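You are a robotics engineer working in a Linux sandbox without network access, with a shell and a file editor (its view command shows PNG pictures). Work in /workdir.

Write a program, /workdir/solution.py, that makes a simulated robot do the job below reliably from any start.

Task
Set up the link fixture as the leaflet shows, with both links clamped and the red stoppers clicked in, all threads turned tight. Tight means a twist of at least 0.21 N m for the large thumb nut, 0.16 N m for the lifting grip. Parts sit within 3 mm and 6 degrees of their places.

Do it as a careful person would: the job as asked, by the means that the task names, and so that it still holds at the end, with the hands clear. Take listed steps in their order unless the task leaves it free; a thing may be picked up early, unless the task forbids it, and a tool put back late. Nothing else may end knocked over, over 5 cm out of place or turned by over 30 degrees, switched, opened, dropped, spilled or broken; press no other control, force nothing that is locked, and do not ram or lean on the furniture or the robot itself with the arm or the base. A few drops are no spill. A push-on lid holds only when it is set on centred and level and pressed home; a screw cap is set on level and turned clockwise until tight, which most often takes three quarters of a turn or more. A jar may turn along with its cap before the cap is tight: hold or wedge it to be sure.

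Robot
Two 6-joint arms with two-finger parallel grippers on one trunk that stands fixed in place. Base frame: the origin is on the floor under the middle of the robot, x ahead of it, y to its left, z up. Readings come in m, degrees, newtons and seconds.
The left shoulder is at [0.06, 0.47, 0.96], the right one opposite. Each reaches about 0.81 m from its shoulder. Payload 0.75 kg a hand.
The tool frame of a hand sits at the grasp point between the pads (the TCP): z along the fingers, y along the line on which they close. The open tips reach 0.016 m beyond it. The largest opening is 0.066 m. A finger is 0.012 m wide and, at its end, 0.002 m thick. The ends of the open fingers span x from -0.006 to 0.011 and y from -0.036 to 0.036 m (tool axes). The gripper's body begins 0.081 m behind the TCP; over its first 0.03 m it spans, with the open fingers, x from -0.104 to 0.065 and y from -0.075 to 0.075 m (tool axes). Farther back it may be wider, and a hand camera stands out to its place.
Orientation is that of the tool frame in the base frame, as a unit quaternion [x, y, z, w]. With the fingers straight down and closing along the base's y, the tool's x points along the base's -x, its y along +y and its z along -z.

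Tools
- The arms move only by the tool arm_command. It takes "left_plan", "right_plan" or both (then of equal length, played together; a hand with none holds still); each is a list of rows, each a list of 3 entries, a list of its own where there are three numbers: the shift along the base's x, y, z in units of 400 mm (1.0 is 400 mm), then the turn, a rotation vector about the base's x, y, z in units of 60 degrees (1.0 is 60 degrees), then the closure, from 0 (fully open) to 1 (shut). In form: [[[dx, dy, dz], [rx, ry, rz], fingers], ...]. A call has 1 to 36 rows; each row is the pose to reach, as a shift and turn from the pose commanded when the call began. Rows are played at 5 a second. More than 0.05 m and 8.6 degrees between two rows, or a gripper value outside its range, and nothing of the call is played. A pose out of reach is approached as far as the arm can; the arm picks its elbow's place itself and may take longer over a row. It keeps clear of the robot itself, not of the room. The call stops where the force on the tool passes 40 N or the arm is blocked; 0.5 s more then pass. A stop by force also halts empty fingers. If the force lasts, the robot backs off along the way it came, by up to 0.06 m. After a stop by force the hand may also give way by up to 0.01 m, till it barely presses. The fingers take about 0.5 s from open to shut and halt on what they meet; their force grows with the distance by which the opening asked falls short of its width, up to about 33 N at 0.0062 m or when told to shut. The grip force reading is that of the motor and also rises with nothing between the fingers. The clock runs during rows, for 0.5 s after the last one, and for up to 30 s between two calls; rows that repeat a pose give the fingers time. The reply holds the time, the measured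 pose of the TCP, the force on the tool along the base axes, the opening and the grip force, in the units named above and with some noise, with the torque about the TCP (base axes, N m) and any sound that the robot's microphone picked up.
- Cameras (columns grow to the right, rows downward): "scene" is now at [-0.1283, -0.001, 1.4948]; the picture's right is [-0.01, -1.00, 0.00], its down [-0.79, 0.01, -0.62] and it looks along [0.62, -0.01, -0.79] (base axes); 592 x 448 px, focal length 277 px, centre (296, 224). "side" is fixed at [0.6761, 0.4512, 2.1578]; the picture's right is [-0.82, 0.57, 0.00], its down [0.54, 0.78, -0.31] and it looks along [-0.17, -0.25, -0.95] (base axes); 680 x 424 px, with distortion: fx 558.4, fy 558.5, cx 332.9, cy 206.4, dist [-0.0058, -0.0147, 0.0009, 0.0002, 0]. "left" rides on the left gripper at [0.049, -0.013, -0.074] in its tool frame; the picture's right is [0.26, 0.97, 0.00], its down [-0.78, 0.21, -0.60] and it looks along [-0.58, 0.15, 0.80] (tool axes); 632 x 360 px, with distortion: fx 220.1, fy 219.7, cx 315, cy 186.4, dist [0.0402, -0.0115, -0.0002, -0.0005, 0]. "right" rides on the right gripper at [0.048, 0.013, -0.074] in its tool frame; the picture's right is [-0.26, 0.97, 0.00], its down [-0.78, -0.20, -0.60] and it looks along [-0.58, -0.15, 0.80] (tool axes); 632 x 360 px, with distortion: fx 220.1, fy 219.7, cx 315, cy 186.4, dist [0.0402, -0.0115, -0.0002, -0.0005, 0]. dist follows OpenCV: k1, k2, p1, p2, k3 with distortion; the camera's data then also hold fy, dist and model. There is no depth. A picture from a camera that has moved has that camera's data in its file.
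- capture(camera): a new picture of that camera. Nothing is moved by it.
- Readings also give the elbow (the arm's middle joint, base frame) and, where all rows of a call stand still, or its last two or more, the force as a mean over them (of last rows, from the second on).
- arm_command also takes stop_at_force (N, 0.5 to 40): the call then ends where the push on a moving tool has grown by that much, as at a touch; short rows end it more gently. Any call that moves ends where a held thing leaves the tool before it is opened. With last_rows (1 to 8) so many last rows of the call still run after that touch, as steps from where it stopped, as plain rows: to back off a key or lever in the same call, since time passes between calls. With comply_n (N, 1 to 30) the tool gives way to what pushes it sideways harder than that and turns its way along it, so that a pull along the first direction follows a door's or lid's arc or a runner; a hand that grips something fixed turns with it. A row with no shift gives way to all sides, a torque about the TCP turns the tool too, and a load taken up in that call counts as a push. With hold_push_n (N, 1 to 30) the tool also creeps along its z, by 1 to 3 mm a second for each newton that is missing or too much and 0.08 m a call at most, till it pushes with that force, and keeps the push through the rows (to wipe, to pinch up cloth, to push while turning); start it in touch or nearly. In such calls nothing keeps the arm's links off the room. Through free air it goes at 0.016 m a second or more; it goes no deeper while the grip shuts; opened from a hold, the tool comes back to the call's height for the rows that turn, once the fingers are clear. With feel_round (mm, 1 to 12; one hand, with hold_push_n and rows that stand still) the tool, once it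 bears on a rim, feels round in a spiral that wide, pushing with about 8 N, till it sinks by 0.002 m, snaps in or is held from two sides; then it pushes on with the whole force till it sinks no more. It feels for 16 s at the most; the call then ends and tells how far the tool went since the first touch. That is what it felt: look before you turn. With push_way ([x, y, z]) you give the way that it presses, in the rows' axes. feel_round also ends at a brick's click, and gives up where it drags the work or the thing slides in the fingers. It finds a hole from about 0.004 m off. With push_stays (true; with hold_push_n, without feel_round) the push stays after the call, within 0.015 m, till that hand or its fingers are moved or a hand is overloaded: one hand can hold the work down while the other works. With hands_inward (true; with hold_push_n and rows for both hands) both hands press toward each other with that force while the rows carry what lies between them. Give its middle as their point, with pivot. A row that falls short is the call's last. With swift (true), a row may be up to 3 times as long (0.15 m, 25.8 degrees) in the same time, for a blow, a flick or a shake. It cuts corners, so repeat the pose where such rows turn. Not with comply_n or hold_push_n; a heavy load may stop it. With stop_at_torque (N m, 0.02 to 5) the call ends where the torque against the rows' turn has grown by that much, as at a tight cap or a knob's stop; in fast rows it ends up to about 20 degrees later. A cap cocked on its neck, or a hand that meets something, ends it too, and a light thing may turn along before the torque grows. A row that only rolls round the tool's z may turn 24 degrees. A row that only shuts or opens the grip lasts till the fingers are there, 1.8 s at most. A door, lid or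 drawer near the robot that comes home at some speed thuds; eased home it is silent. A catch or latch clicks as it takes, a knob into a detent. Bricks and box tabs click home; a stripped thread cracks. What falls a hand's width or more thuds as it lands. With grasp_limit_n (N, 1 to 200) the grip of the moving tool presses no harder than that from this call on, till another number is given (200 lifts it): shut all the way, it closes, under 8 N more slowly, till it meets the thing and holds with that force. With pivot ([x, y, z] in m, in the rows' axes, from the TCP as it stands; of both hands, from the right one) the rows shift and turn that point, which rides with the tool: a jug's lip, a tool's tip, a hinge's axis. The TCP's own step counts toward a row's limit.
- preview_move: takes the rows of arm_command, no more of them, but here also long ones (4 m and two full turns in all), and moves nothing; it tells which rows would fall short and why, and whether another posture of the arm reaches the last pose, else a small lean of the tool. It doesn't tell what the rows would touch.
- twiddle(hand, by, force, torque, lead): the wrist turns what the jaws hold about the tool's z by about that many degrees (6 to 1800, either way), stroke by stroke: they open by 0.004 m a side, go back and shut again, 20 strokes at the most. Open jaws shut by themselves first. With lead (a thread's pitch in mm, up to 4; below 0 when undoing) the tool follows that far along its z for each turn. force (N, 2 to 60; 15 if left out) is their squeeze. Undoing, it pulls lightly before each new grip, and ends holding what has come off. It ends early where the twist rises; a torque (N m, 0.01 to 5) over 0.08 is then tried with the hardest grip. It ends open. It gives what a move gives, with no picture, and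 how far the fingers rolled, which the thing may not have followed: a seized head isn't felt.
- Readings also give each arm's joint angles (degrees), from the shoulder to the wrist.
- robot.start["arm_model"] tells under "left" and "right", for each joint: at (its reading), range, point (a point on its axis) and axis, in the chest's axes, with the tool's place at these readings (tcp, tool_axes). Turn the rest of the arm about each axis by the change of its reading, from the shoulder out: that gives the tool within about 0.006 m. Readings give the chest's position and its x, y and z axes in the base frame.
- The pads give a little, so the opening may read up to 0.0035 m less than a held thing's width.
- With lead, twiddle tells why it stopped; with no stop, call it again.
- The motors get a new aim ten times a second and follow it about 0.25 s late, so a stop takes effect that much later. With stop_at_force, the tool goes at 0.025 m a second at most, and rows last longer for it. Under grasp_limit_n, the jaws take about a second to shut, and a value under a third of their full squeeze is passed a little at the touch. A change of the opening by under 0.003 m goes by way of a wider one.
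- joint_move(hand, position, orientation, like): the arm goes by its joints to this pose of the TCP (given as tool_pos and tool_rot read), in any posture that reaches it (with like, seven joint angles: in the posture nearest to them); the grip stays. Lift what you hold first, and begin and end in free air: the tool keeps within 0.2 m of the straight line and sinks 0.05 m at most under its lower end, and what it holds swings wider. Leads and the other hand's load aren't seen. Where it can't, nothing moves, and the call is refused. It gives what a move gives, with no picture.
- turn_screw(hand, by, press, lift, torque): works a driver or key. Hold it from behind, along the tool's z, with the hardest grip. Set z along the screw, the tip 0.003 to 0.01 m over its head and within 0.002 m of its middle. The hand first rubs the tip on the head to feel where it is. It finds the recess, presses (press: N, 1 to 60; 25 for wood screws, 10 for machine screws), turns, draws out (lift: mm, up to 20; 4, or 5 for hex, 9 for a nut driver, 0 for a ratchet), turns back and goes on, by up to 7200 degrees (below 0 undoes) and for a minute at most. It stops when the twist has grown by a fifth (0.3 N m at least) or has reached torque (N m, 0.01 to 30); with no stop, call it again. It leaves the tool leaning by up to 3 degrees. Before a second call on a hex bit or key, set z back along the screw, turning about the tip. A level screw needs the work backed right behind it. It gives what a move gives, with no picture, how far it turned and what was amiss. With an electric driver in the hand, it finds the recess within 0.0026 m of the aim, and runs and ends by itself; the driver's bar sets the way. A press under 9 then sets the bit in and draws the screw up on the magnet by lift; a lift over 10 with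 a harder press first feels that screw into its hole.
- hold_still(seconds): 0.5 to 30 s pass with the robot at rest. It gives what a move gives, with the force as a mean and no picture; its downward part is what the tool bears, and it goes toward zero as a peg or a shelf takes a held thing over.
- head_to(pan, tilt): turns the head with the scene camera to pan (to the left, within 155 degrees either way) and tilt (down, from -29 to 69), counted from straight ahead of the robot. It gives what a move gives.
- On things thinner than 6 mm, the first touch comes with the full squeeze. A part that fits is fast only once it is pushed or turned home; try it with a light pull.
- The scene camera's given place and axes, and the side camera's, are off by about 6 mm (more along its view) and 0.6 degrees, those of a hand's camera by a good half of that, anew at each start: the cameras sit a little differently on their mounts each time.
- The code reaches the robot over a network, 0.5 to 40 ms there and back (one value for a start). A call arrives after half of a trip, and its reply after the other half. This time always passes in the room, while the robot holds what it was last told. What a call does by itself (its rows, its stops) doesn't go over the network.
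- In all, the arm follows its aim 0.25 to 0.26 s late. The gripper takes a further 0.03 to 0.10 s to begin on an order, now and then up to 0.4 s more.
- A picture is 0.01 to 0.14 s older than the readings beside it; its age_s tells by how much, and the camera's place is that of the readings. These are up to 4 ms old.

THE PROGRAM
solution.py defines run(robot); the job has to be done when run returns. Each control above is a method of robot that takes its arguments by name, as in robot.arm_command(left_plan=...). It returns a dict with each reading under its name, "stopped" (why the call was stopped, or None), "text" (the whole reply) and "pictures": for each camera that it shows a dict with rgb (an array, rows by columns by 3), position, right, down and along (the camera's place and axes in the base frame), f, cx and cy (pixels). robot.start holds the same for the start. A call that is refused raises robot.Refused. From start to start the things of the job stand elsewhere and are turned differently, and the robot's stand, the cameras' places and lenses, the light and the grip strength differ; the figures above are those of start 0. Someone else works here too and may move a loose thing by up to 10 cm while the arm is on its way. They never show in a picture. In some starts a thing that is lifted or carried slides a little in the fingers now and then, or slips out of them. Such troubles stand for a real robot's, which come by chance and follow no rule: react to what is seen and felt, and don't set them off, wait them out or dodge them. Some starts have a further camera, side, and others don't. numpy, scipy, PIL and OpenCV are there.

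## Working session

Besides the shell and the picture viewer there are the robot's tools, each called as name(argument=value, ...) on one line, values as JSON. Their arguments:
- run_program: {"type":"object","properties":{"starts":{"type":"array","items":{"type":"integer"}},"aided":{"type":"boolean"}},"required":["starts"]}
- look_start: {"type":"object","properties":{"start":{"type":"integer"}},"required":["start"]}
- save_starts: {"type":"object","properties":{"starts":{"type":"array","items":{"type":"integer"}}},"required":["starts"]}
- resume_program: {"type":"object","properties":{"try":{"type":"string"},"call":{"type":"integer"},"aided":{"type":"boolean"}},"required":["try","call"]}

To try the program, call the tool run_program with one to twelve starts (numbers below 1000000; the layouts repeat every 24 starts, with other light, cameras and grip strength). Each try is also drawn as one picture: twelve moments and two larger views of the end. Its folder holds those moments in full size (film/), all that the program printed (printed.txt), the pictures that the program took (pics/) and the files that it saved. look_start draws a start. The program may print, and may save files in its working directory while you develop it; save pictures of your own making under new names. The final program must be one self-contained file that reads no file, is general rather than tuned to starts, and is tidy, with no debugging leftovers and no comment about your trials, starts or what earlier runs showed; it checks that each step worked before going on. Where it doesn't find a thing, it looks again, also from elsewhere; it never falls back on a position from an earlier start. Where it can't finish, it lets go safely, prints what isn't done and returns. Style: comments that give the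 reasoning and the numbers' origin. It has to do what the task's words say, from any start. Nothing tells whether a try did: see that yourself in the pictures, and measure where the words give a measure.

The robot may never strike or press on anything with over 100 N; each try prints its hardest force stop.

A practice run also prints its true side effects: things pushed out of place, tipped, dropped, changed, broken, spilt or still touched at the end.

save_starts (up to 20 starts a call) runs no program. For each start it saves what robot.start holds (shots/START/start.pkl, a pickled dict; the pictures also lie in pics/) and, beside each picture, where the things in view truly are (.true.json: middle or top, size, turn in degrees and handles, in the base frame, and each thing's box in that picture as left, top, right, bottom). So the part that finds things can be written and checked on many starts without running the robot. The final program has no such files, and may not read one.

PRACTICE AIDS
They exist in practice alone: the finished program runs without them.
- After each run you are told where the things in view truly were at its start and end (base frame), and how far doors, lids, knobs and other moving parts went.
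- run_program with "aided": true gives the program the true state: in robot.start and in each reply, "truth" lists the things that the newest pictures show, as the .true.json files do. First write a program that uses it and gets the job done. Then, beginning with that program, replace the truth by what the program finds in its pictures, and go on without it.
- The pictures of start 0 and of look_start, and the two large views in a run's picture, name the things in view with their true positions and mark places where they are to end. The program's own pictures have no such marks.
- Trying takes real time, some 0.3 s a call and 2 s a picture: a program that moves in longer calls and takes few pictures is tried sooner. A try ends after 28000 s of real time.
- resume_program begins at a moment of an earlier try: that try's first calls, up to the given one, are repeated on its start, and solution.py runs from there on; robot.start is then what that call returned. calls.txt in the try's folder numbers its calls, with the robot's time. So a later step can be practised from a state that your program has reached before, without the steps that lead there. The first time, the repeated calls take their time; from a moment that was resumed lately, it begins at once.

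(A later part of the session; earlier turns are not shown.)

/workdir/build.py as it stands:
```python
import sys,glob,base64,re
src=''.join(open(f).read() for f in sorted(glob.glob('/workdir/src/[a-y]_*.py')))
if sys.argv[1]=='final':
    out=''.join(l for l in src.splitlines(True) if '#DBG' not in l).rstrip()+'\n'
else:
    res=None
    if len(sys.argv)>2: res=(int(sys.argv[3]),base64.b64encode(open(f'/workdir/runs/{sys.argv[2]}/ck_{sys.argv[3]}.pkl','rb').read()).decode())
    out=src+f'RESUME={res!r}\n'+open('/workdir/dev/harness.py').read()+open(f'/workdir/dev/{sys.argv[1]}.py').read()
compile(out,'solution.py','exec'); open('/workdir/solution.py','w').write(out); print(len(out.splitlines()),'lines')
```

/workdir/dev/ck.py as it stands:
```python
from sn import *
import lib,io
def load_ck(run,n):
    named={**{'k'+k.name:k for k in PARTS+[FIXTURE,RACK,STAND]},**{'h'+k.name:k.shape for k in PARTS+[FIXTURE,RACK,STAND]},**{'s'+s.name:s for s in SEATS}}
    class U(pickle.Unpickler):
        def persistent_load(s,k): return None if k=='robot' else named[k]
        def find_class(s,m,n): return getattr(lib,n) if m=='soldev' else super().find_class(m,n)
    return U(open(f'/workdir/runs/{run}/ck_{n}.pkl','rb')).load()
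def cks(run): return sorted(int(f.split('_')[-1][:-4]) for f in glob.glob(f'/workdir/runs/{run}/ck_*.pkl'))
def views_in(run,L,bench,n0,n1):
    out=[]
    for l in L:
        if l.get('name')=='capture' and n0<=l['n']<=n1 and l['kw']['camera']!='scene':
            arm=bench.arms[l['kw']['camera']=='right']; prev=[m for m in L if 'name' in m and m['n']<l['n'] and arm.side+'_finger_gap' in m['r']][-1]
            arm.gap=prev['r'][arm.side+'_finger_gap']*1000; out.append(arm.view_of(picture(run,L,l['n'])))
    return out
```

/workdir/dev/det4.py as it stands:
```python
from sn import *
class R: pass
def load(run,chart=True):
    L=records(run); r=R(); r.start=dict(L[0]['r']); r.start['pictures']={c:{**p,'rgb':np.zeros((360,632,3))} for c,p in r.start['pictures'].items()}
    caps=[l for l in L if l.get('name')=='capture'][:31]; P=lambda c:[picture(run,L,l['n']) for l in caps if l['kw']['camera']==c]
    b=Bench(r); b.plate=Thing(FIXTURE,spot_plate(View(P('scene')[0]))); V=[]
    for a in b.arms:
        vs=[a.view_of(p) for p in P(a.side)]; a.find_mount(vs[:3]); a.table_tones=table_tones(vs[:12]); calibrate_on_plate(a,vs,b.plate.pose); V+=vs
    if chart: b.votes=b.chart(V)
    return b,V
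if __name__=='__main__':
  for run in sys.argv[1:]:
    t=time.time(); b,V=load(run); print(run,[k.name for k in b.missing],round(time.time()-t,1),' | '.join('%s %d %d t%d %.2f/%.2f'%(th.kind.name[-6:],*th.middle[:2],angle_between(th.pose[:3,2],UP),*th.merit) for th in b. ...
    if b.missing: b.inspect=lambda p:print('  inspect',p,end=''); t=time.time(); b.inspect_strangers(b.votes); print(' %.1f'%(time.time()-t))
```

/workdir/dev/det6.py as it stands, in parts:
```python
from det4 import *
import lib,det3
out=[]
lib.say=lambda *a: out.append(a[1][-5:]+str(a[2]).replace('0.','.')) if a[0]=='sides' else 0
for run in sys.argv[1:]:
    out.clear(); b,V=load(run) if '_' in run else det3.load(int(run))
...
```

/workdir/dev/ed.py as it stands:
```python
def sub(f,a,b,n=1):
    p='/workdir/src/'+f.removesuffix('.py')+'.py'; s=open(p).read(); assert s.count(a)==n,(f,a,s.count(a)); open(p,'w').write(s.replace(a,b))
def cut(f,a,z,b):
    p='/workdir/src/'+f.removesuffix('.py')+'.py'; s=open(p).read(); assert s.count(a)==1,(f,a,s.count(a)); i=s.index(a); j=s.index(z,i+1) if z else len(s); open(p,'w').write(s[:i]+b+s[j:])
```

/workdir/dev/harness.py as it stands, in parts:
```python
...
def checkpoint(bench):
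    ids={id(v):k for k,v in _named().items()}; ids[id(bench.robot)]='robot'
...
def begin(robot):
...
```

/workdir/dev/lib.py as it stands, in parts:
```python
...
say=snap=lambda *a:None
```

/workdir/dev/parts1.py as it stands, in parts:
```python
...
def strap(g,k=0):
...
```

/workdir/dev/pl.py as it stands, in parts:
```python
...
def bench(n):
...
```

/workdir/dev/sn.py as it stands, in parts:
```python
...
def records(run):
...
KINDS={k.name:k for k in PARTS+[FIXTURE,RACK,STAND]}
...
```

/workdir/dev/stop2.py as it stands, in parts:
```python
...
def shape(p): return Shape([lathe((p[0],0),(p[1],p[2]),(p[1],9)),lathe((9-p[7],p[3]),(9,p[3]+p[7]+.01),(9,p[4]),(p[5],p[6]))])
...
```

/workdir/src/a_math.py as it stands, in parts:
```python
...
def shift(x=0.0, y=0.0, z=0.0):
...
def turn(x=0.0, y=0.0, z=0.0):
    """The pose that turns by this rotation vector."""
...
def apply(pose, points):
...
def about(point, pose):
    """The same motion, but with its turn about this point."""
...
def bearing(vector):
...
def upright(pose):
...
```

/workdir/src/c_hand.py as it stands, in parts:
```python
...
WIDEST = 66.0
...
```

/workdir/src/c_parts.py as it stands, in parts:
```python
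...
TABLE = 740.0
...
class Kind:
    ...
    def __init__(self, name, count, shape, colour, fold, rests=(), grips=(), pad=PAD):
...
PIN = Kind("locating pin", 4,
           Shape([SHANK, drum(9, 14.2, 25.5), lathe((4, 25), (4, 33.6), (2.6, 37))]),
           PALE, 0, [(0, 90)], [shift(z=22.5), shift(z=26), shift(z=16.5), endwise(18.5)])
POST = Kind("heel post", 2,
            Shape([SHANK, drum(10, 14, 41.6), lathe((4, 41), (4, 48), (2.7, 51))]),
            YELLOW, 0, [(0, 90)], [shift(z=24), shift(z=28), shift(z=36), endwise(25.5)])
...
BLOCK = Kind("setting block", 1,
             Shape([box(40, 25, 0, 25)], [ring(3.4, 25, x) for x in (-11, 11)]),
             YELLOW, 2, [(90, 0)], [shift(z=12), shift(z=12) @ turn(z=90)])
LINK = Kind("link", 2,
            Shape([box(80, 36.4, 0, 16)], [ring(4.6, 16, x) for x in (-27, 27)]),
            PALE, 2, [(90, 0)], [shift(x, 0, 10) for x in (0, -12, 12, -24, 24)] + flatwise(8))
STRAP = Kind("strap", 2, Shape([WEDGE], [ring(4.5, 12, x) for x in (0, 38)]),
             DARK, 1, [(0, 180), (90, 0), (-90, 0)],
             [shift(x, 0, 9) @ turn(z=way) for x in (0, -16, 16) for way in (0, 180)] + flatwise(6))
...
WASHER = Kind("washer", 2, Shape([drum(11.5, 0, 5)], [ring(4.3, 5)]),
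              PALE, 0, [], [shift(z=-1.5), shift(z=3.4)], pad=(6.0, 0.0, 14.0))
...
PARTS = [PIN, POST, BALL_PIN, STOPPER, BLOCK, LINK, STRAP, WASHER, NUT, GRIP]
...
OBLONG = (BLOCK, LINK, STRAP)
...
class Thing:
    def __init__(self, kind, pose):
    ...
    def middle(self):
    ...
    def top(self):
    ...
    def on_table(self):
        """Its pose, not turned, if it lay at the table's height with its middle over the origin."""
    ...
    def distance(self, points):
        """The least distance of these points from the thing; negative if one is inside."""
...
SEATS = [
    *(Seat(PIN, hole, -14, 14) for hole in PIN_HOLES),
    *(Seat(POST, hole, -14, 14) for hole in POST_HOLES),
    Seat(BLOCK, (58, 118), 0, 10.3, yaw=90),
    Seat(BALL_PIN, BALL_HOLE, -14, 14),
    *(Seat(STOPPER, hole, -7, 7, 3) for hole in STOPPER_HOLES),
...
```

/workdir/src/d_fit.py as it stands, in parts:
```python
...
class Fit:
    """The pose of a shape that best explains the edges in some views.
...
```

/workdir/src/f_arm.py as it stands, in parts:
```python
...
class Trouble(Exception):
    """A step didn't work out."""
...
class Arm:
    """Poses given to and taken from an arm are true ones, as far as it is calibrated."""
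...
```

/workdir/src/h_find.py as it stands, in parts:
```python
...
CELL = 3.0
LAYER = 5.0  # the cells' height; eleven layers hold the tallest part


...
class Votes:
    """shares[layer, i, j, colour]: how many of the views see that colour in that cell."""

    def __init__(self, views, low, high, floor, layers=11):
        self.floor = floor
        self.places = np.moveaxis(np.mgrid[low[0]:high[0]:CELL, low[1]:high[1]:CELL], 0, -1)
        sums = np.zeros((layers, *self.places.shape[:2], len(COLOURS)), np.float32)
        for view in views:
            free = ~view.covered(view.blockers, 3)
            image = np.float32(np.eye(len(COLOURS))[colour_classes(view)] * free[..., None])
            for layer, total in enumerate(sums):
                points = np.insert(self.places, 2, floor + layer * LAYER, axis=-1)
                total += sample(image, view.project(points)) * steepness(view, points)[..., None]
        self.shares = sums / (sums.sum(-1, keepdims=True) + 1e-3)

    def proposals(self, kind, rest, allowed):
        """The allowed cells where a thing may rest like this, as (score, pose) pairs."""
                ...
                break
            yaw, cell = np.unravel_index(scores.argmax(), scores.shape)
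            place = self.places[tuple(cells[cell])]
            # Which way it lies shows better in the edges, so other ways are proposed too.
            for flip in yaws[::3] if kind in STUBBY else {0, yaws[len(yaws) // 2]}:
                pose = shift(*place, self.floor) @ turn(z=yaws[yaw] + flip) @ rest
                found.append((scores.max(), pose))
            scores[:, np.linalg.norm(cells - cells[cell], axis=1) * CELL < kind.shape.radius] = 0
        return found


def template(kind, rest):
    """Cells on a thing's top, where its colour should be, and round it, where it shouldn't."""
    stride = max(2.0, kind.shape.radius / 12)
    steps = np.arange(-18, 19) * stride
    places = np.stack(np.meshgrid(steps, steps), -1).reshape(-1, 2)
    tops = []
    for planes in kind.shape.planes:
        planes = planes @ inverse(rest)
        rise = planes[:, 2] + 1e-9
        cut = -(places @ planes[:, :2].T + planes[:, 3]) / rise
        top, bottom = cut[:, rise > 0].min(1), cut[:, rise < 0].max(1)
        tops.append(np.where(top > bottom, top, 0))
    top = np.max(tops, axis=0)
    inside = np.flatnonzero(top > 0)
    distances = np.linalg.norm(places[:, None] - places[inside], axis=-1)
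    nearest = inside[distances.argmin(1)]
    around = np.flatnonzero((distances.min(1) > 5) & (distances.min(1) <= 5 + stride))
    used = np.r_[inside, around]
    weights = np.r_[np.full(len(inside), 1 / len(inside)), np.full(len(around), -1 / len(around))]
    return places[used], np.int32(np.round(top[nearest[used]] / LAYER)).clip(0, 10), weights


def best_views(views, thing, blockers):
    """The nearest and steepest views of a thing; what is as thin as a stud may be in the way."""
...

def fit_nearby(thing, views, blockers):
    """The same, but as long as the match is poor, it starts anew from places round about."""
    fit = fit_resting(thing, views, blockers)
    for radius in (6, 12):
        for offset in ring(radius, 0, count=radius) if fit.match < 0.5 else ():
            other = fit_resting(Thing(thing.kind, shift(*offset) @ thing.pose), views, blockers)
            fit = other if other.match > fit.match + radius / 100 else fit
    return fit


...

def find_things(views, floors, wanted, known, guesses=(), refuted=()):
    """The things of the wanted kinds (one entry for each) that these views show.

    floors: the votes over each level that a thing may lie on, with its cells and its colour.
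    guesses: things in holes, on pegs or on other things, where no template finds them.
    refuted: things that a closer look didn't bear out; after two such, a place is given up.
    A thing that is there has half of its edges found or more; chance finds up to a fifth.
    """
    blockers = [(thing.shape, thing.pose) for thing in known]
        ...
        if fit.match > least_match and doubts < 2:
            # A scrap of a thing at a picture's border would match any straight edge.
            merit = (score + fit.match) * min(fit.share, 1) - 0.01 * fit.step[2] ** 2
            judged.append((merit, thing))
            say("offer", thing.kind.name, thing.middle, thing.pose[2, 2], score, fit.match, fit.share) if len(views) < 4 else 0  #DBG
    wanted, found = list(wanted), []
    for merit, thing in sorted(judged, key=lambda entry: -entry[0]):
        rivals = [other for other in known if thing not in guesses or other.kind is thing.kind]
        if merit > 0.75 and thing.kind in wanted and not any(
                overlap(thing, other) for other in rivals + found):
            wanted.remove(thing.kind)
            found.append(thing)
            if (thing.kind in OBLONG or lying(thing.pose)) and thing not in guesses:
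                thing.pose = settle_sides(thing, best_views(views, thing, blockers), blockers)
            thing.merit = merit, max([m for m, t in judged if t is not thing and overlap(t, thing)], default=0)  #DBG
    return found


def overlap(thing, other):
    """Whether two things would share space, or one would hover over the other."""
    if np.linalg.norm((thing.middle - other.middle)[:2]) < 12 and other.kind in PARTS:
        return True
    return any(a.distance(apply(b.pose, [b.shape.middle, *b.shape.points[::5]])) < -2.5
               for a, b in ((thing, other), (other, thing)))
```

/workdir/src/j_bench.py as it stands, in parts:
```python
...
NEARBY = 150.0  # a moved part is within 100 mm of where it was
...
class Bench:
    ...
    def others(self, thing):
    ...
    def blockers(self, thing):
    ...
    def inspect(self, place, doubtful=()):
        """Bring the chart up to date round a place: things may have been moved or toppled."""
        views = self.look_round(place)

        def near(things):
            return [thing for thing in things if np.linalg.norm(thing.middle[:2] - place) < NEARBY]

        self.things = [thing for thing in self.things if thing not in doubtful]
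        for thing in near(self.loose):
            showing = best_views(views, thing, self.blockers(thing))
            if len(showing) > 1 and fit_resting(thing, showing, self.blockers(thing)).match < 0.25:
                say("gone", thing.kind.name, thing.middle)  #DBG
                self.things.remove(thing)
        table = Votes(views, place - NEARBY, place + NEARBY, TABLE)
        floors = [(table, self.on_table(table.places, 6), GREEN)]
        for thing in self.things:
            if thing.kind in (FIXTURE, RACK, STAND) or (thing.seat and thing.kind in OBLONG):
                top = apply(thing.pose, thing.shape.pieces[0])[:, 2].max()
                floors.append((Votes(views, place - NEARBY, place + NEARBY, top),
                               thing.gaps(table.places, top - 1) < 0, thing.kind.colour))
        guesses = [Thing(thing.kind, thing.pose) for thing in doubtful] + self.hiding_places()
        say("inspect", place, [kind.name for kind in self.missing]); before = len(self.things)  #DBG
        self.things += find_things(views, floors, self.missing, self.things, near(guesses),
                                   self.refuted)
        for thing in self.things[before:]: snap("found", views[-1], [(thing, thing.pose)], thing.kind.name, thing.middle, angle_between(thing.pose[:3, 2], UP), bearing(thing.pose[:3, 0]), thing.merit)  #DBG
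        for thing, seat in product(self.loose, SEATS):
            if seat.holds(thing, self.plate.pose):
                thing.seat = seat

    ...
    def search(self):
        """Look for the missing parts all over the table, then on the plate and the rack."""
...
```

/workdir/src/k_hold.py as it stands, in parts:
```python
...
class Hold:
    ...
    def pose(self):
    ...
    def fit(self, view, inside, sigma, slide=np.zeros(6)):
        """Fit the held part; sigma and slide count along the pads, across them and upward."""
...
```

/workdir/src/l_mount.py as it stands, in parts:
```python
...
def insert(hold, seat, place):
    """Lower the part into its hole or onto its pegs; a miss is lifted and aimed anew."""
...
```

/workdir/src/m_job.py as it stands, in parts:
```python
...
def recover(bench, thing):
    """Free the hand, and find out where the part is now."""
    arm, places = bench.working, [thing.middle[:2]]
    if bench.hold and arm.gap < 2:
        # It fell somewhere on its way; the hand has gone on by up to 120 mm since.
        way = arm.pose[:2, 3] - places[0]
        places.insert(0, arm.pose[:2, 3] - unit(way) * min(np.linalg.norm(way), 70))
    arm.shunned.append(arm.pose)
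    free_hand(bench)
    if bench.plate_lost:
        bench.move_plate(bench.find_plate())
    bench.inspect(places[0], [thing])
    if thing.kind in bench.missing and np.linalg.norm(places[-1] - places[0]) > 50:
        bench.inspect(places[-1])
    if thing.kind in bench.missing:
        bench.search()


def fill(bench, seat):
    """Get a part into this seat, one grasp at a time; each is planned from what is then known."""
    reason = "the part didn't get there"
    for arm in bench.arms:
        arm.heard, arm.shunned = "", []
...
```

View /workdir/pics/a.png

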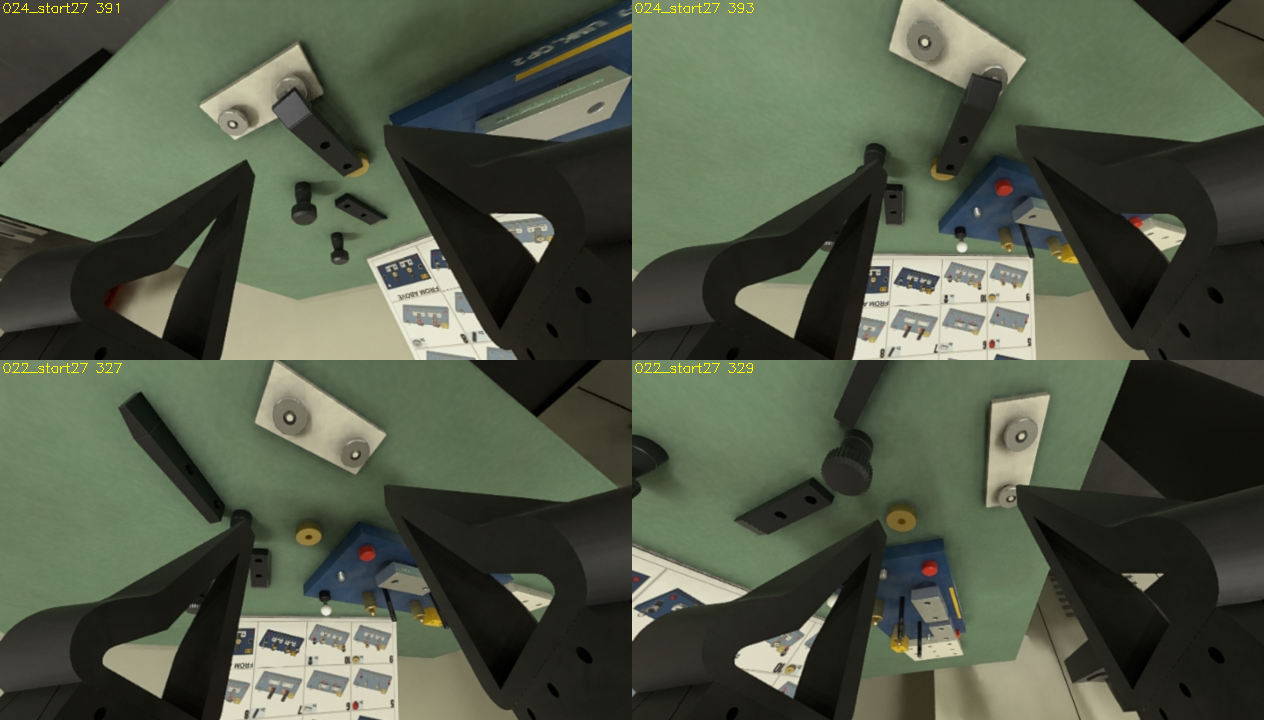

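```bash
cd /workdir; cat > /tmp/s.py <<'E'
import glob,re
for f in sorted(glob.glob('/workdir/runs/0[12]*/say.txt')):
    L=open(f).read().split('\n')
    for i,l in enumerate(L):
        if 'TROUBLE' in l and ('left the tool' in l or 'slipped' in l):
            pl=[m for m in L[:i] if ' == ' in m]; cl=[m for m in L[:i] if ' closed ' in m]
            fo=[m for m in L[i:i+200] if ' found ' in m]
            if pl and cl: print(f.split('/')[3],l.split()[0],'dt',int(l.split()[1][:-1])-int(cl[-1].split()[1][:-1]),pl[-1].split('== ')[1][:8],'|',' '.join(fo[0].split()[3:])[:70] if fo else None)
E
python /tmp/s.py | tail -32; cd dev; cat > /tmp/m.py <<'E'
import sys; sys.path.insert(0,'/workdir/dev')
from ck import *
M={}
for d in sorted(glob.glob('/workdir/runs/02[012]_*')):
    run=d.split('/')[-1]
    try: b=load_ck(run,cks(run)[0])
    except Exception as e: continue
    for t in b.things:
        if hasattr(t,'merit'): M.setdefault(t.kind.name,[]).append(t.merit[0])
for k,v in M.items(): print(k,len(v),np.round(np.sort(v)[:4],2),round(np.median(v),2))
E
python /tmp/m.py
```

```text
011_start5 82 dt 3 locating | None
012_start5 117 dt 3 locating | locating pin [722.0 229.3 749.2] 89.83 [1.4 1.2]
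018_start8 455 dt 2 strap at | strap [606.6 -127.3 747.4] 0.29 [1.8 1.5]
021_start26 333 dt 3 strap 4. | strap [386.3 -97.4 745.3] 0.10 -98.14 [1.6 1.5]
021_start40 166 dt 4 strap in | heel post [628.1 155.3 765.6] 0.58 -3.86 [1.5 .00]
021_start40 397 dt 2 strap 5. | strap [643.4 160.6 745.6] 0.74 -71.21 [1.7 1.5]
021_start40 415 dt 7 strap 6. | strap [352.9 2.4 745.6] 0.56 -100.03 [1.7 1.6]
021_start44 418 dt 3 strap 5. | strap [401.8 -161.6 745.8] 0.23 167.23 [1.8 1.6]
021_start49 201 dt 5 heel pos | None
022_start27 321 dt 4 strap 10 | strap [312.9 -53.7 751.6] 85.93 -90.00 [1.2 1.2]
022_start35 113 dt 3 locating | locating pin [441.6 412.7 748.6] 89.93 -46.68 [1.2 1.2]
022_start35 225 dt 3 setting  | setting block [370.6 2.2 752.9] 0.96 -140.20 [1.3 1.0]
022_start42 350 dt 5 strap 4. | strap [368.7 -349.6 744.6] 1.37 -86.00 [1.8 1.6]
022_start61 443 dt 4 strap 3. | strap [405.8 -49.7 745.9] 0.97 -48.67 [1.9 1.7]
023_start27 321 dt 4 strap 10 | strap [479.2 -257.0 746.3] 0.25 17.62 [1.8 1.6]
strap 40 [1.48 1.58 1.62 1.65] 1.74
rack 20 [1.66 1.68 1.7  1.71] 1.74
link 40 [1.01 1.34 1.56 1.59] 1.74
red stopper 40 [1.46 1.47 1.48 1.5 ] 1.56
setting block 20 [0.83 1.37 1.41 1.41] 1.53
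lifting grip 40 [1.21 1.25 1.25 1.29] 1.41
datum ball pin 20 [1.33 1.42 1.43 1.43] 1.5
thumb nut 40 [1.31 1.41 1.42 1.46] 1.62
heel post 40 [1.35 1.36 1.36 1.36] 1.42
locating pin 80 [1.15 1.22 1.24 1.25] 1.39
```

```bash
cd /workdir; cp -r src /tmp/src_bak6; python - <<'E'
import sys; sys.path.insert(0,'/workdir/dev')
from ed import *
sub('h_find','LAYER = 5.0  # the cells\' height; eleven layers hold the tallest part','LAYER = 5.0  # the cells\' height\nLAYERS = 16  # enough for a part that has fallen on the mounted ones')
sub('h_find','def __init__(self, views, low, high, floor, layers=11):','def __init__(self, views, low, high, floor):')
sub('h_find','np.zeros((layers, *self','np.zeros((LAYERS, *self')
sub('h_find','''    return places[used], np.int32(np.round(top[nearest[used]] / LAYER)).clip(0, 10), weights''','''    layers = np.int32(np.round(top[nearest[used]] / LAYER)).clip(0, LAYERS - 1)
    return places[used], layers, weights''')
sub('h_find','''        return found


def template''','''        return found

    def perches(self, kind, allowed):
        """The likeliest poses of a flat part that lies on other things, or leans on them."""
        found = []
        for height, pitch in product(range(6, 60, 8), (-20, 0, 20)):
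            found += self.proposals(kind, shift(z=height) @ turn(y=pitch), allowed)[:4]
        return sorted(found, key=lambda entry: -entry[0])[:12]


def template''')
sub('h_find','''def fit_nearby(''','''def fit_perched(thing, views, blockers):
    """Fit a thing whose height and tilt are known only roughly."""
    frame = thing.pose @ shift(*thing.shape.middle)
    return max((Fit(thing.shape, views, thing.pose, frame, (6, 6, 6, 30, 15, 10), blockers,
                    thing.pose @ about(thing.shape.middle, turn(x=roll)),
                    (9, 7, 5, 4, 3, 2, 1.4, 1, 0.8)) for roll in (0, -40, 40)),
               key=lambda fit: fit.match)


def fit_nearby(''')
E
cat > dev/pe.py <<'E'
from ck import *
import time
run,ck,n0,n1,x,y=sys.argv[1],*map(int,sys.argv[2:7]); kind=KINDS[sys.argv[7]]
L=records(run); b=load_ck(run,ck); views=views_in(run,L,b,n0,n1); place=np.array([x,y],float)
b.things=[t for t in b.things if not(t.kind is kind and np.linalg.norm(t.middle[:2]-place)<100)]
t=time.time(); V=Votes(views,place-NEARBY,place+NEARBY,TABLE); P=V.perches(kind,b.on_table(V.places,6)); print(len(views),time.time()-t)
bl=b.blockers(None)
for s,p in P:
    th=Thing(kind,p); f=fit_perched(th,best_views(views,th,bl),bl); o=Thing(kind,f.pose)
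    print('%.2f'%s,th.middle.round(),round(bearing(p[:3,0])),p[2,0].round(2),'->',o.middle.round(1),round(bearing(f.pose[:3,0])),f.pose[2,:3].round(2),'%.2f %.1f'%(f.match,f.share))
print(time.time()-t)
E
cd dev; export OMP_NUM_THREADS=1; python pe.py 024_start27 402 390 395 454 -140 strap;python pe.py 024_start27 402 330 337 465 -230 strap | head -7; python pe.py 024_start27 402 396 402 640 181 strap | head -7
```

```text
3 2.6633224487304688
0.69 [ 441. -140.  760.] 10 0.0 -> [ 442.9 -140.5  764.8] 8 [-0.05  0.01  1.  ] 0.72 2.8
0.69 [ 443. -140.  760.] -170 0.0 -> [ 445.8 -140.1  764.7] -172 [ 0.04 -0.01  1.  ] 0.56 2.7
0.65 [ 447. -137.  752.] 0 0.0 -> [ 442.9 -140.5  764.8] 8 [-0.05  0.01  1.  ] 0.72 2.8
0.65 [ 449. -137.  752.] 180 0.0 -> [ 445.4 -140.4  765.2] -173 [-0.01 -0.04  1.  ] 0.49 2.7
0.65 [ 545. -203.  800.] -160 0.0 -> [ 549.7 -198.   788.2] -164 [ 0.01 -0.45  0.89] 0.27 2.0
0.65 [ 543. -203.  800.] 20 0.0 -> [ 539.9 -203.9  803.1] 19 [-0.13 -0.78  0.61] 0.23 2.0
0.64 [ 444. -137.  752.] 180 -0.34 -> [ 445.8 -140.1  764.7] -172 [ 0.04 -0.01  1.  ] 0.56 2.7
0.64 [ 446. -137.  752.] 0 -0.34 -> [ 443.8 -140.4  764.7] 9 [-0.06  0.01  1.  ] 0.76 2.8
0.63 [ 537. -203.  792.] 20 0.0 -> [ 546.3 -198.6  787.5] 17 [-0.03  0.45  0.89] 0.25 2.1
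0.63 [ 539. -203.  792.] -160 0.0 -> [ 542.5 -197.5  789.2] -167 [-0.13  0.73  0.67] 0.26 1.8
0.63 [322. -46. 800.] 90 -0.34 -> [316.7 -29.6 824.4] -74 [ 0.91  0.12 -0.39] 0.53 0.2
0.63 [322. -48. 800.] -90 -0.34 -> [309.9 -61.8 787.4] 100 [-0.67 -0.1  -0.73] 0.58 0.7
5.36839485168457
3 2.0192294120788574
0.78 [ 453. -139.  775.] -170 0.34 -> [ 454.6 -140.9  770.9] -172 [0.15 0.34 0.93] 0.26 1.9
0.78 [ 447. -141.  775.] 10 0.34 -> [ 442.7 -140.1  768.9] 9 [0.11 0.04 0.99] 0.38 1.7
0.77 [ 445. -140.  776.] 10 -0.34 -> [ 446.4 -139.7  772.4] 8 [-0.25 -0.04  0.97] 0.40 1.8
0.77 [ 443. -140.  776.] -170 -0.34 -> [ 443.2 -139.6  771.1] -171 [-0.22 -0.07  0.97] 0.36 1.7
0.77 [ 460. -137.  760.] 10 -0.34 -> [ 461.4 -137.8  757.8] 8 [-0.29 -0.    0.96] 0.38 1.7
0.77 [ 458. -137.  760.] -170 -0.34 -> [ 445.5 -139.8  764.9] -171 [-0.06 -0.03  1.  ] 0.39 2.2
3 4.703042268753052
0.49 [493. 151. 775.] 180 0.34 -> [487.4 163.7 785.9] -179 [-0.   -0.58  0.81] 0.20 0.9
0.49 [487. 151. 775.] 0 0.34 -> [493.9 153.9 761.8] 33 [ 0.33  0.94 -0.11] 0.23 0.5
0.47 [491. 151. 776.] 0 -0.34 -> [490.9 151.  776.1] 0 [-0.34  0.    0.94] 0.00 0.0
0.47 [489. 151. 776.] 180 -0.34 -> [480.8 183.3 782.5] -163 [-0.48 -0.06  0.87] 0.15 1.0
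0.46 [578.  28. 783.] 100 0.34 -> [580.3  44.7 795.9] 106 [0.41 0.33 0.85] 0.45 0.9
0.46 [576.  34. 783.] -80 0.34 -> [574.6  61.5 802.1] -74 [-0.06  0.1   0.99] 0.22 0.8
```

```bash
cd /workdir; python - <<'E'
import sys; sys.path.insert(0,'/workdir/dev')
from ed import *
cut('h_find','''
    def perches(self''','''

def template''','')
cut('h_find','def fit_perched(','def fit_nearby(','')
sub('h_find','''def find_things(''','''def find_perched(kind, views, votes, allowed, known):
    """A flat part that has fallen on other things, or leans on them: a list of one or none."""
    blockers = [(thing.shape, thing.pose) for thing in known]

    def best_of(poses, rolls):
        fits = []
        for pose, roll in product(poses, rolls):
            pose = pose @ about(kind.shape.middle, turn(x=roll))
            fits.append(Fit(kind.shape, best_views(views, Thing(kind, pose), blockers), pose,
                            pose @ shift(*kind.shape.middle), (6, 6, 6, 30, 15, 10), blockers,
                            reaches=(9, 7, 5, 4, 3, 2, 1.4, 1, 0.8)))
        return max(fits, key=lambda fit: fit.match * min(fit.share, 1.5) + 0.05 * fit.pose[2, 2])

    offers = [offer for height, pitch in product(range(6, 60, 8), (-20, 0, 20))
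              for offer in votes.proposals(kind, shift(z=height) @ turn(y=pitch), allowed)[:4]]
    if not offers:
        return []
    offers.sort(key=lambda offer: -offer[0])
    pose = best_of([pose for _, pose in offers[:12]], (0, -40, 40)).pose
    fit = best_of([pose, pose @ about(kind.shape.middle, turn(z=180))], (0, 90, 180, 270))
    thing = Thing(kind, fit.pose)
    say("perched", kind.name, thing.middle, fit.pose[2, :3], fit.match, fit.share)  #DBG
    # With six free numbers, chance finds up to half of the edges.
    return [thing] * int(fit.match > 0.5 and not any(collide(thing, other) for other in known))


def find_things(''')
cut('h_find','def overlap(',None,'''def collide(thing, other):
    return any(a.distance(apply(b.pose, [b.shape.middle, *b.shape.points[::5]])) < -2.5
               for a, b in ((thing, other), (other, thing)))


def overlap(thing, other):
    """Whether two things would share space, or one would hover over the other."""
    hovers = np.linalg.norm((thing.middle - other.middle)[:2]) < 12 and other.kind in PARTS
    return hovers or collide(thing, other)


''')
sub('h_find','''        if merit > 0.75 and thing.kind in wanted and not any(''','''        if merit > (0.75 if upright(thing.pose) else 1) and thing.kind in wanted and not any(''')
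sub('j_bench','''        say("inspect", place,''','''        for kind in OBLONG:
            if kind in self.missing:
                guesses += find_perched(kind, views, *floors[0][:2], self.things)
        say("inspect", place,''')
E
cat > dev/exp14.py <<'E'
# recovery drill: parts are let go on purpose in mid-carry
_play=Arm.play; _B=[None]; _R=np.random.default_rng(); _DROPS={}; _LAST=[None]
_CHANCE={STRAP:0.8,LINK:0.35,BLOCK:0.3}
def play(self,commands,gap=None,swift=False,**options):
    b=_B[0]; h=b and b.hold
    if h and h is not _LAST[0] and sys._getframe(2).f_code.co_name=='travel' and len(commands)>10:
        _LAST[0]=h; k=h.thing.kind
        if _R.random()<_CHANCE.get(k,0.0 if k in (PIN,POST) else 0.25) and _DROPS.get(k,0)<(7 if k is STRAP else 2):
            _DROPS[k]=_DROPS.get(k,0)+1; n=int(_R.integers(4,len(commands)-3)); commands=commands[:min(n+2,28)]
            real=self.robot
            class Open:
                def arm_command(s,**kw):
                    for row in kw[self.side+'_plan'][-3:]: row[2]=max(0,1-(h.width+3)/WIDEST)
                    return real.arm_command(**kw)
                def joint_move(s,**kw): return real.joint_move(**kw)
            self.robot=Open()
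            try: _play(self,commands,gap,swift,**options)
            finally: self.robot=real
            _play(self,[self.command]*3); say('DROP',k.name,self.pose[:3,3],self.gap)
            raise Trouble('drill: the held thing left the tool')
    return _play(self,commands,gap,swift,**options)
Arm.play=play
def run(robot):
    t0=time.time(); bench=_B[0]=begin(robot)
    try:
        for seat in SEATS:
            if not any(t.seat is seat for t in bench.things):
                try: fill(bench,seat)
                except Trouble as e:
                    say('GAVEUP',e)
                    if bench.hold or seat.kind in (PIN,POST,LINK,STRAP,WASHER): break
    except Exception: say('CRASH',traceback.format_exc()[-600:])
    checkpoint(bench); say('end wall',time.time()-t0)
E
cat > dev/ins.py <<'E'
# ins.py run ck n0 n1 x y kind : replay an inspect offline
from ck import *
import time,lib
run,ck,n0,n1,x,y=sys.argv[1],*map(int,sys.argv[2:7]); kind=KINDS[sys.argv[7]]
L=records(run); b=load_ck(run,ck); views=views_in(run,L,b,n0,n1)[-3:]; place=np.array([x,y],float)
at=np.array(list(map(float,sys.argv[8:10]))) if len(sys.argv)>8 else place
if kind not in b.missing: b.things.remove(min([t for t in b.things if t.kind is kind],key=lambda t:np.linalg.norm(t.middle[:2]-at)))
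np.set_printoptions(precision=2,suppress=True)
lib.say=lambda *a: a[0]=='offer' or print(*a); lib.snap=lambda tag,v,i,*a: print(tag,*a)
b.look_round=lambda p:views; t=time.time(); b.inspect(place); print('time',time.time()-t)
E
cd dev; export OMP_NUM_THREADS=1; python ins.py 024_start27 402 390 395 454 -140 strap 501 303; python ins.py 024_start27 402 330 337 465 -230 strap 501 303; python ins.py 024_start27 402 396 402 640 181 strap 501 303; python ins.py 022_start27 311 322 329 447 -140 strap 473 -286; python ins.py 023_start27 434 457 464 547 118 washer 350 0;  python ins.py 023_start27 311 322 329 460 -209 strap 473 -286
```

```text
perched strap [ 442.89 -140.53  764.83] [-0.05  0.01  1.  ] 0.7215197197088108 2.762045112781955
inspect [ 454. -140.] ['strap']
found strap [ 442.93 -140.52  764.83] 2.8473577416043834 8.479135392962204 (np.float64(1.2708148938454344), np.float64(0.6936336961299523))
time 9.755845308303833
perched strap [ 444.24 -140.13  764.53] [-0.05  0.01  1.  ] 0.759516635535429 1.715701754385965
inspect [ 465. -230.] ['strap']
found strap [ 444.24 -140.13  764.53] 3.040926238797759 8.590736787304802 (np.float64(1.309455964169066), 0)
time 7.471073389053345
perched strap [576.74  51.8  808.88] [ 0.36 -0.01  0.93] 0.43295623372970177 0.9193255708453048
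inspect [640. 181.] ['strap']
sides strap [0.45 0.48 0.56 0.55 0.07 0.07 0.13 0.09]
found strap [507.84 307.97 767.34] 179.41734061604637 89.96353553447845 (np.float64(0.9019602952227834), np.float64(0.9434830217346286))
time 9.924893617630005
perched strap [ 459.1  -255.56  768.92] [-0.03  0.53  0.85] 0.6127966802292255 1.4673082706766918
inspect [ 447. -140.] ['strap']
sides strap [0.36 0.35 0.27 0.32 0.32 0.86 0.74 0.58]
found strap [ 469.7  -261.39  751.35] 89.23229967159867 39.611974469711136 (np.float64(1.1797203758589712), np.float64(1.173372539448252))
time 8.759583950042725
inspect [547. 118.] ['washer']
found washer [568.79 123.02 804.91] 0.3060804357320341 -0.2840940021216064 (np.float64(1.5606860738531827), 0)
time 1.123286485671997
perched strap [ 479.19 -256.99  746.32] [-0.  0.  1.] 0.7921642699958132 3.0
inspect [ 460. -209.] ['strap']
sides strap [0.79 0.56 0.68 0.69 0.2  0.22 0.22 0.23]
found strap [ 479.19 -257.    746.33] 0.24659977505752423 17.617585373269144 (np.float64(1.8049290493391552), np.float64(1.5892241507798828))
time 8.55262541770935
```

```bash
cd /workdir; python - <<'E'
import sys; sys.path.insert(0,'/workdir/dev')
from ed import *
sub('h_find','''        if merit > (0.75 if upright(thing.pose) else 1) and thing.kind in wanted and not any(''','''        # Any shadow along a straight edge looks somewhat like a strap.
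        enough = 0.75 if upright(thing.pose) and thing.kind is not STRAP else 1.0
        if merit > enough and thing.kind in wanted and not any(''')
sub('h_find','''    # With six free numbers, chance finds up to half of the edges.
    return [thing] * int(fit.match > 0.5 and not any(collide(thing, other) for other in known))''','''    # With six free numbers, chance finds up to half of the edges.
    borne = -2.5 < min(gap_between(thing, other) for other in known) < 3
    return [thing] if fit.match > 0.5 and borne else []''')
cut('h_find','def collide(',None,'''def gap_between(thing, other):
    return min(a.distance(apply(b.pose, [b.shape.middle, *b.shape.points[::5]]))
               for a, b in ((thing, other), (other, thing)))


def overlap(thing, other):
    """Whether two things would share space, or one would hover over the other."""
    hovers = np.linalg.norm((thing.middle - other.middle)[:2]) < 12 and other.kind in PARTS
    return hovers or gap_between(thing, other) < -2.5


''')
sub('m_job','''    bench.inspect(places[0], [thing])
''','''    known = bench.others(thing)
    bench.inspect(places[0], [thing])
''')
sub('m_job','''    if thing.kind in bench.missing:
        bench.search()


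def fill''','''    if thing.kind in bench.missing:
        bench.search()
    for part in bench.loose:  # from aside it is hard to tell how a part lies
        if part not in known and np.linalg.norm(part.middle[:2] - places[0]) > 60:
            bench.inspect(part.middle[:2], [part])


def fill''')
E
cd dev; export OMP_NUM_THREADS=1; python ins.py 024_start27 402 390 395 454 -140 strap 501 303 | grep found; python ins.py 024_start27 402 396 402 640 181 strap 501 303 | grep found; python ins.py 022_start27 311 322 329 447 -140 strap 473 -286 | grep found; python det6.py 022_start24 021_start40 022_start61 2>&1 | tail -8 | cut -c1-200; cd ..; python build.py exp14
```

```text
found strap [ 442.93 -140.52  764.83] 2.8473577416043834 8.479135392962204 (np.float64(1.2708148938454344), np.float64(0.6936336961299523))
found strap [ 469.7  -261.39  751.35] 89.23229967159867 39.611974469711136 (np.float64(1.1797203758589712), np.float64(1.173372539448252))
022_start24 [] strap[ .77  .6   .66  .67 -.15 -.08 -.12 -.14] link[.76 .76 .11 .22] strap[.68 .56 .49 .45 .36 .14 .13 .35] link[.63 .63 .28 .25] block[.79 .79 .76 .76] 
021_start40 [] link[ .77  .77 -.03 -1.56] link[.74 .74 .16 .04] strap[.79 .65 .7  .71 .24 .22 .23 .21] strap[ .79  .63  .67  .7  -.76 -.71 -.72 -.76] block[.76 .76 .69 .74] 
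022_start61 [] strap[.88 .73 .77 .77 .34 .33 .36 .33] strap[ .83  .64  .68  .71 -.41  .25 -.01 -.17] link[ .69  .69 -.37  .08] block[.83 .83 .8  .78] link[.69 .69 .3  .27] 
2322 lines
```

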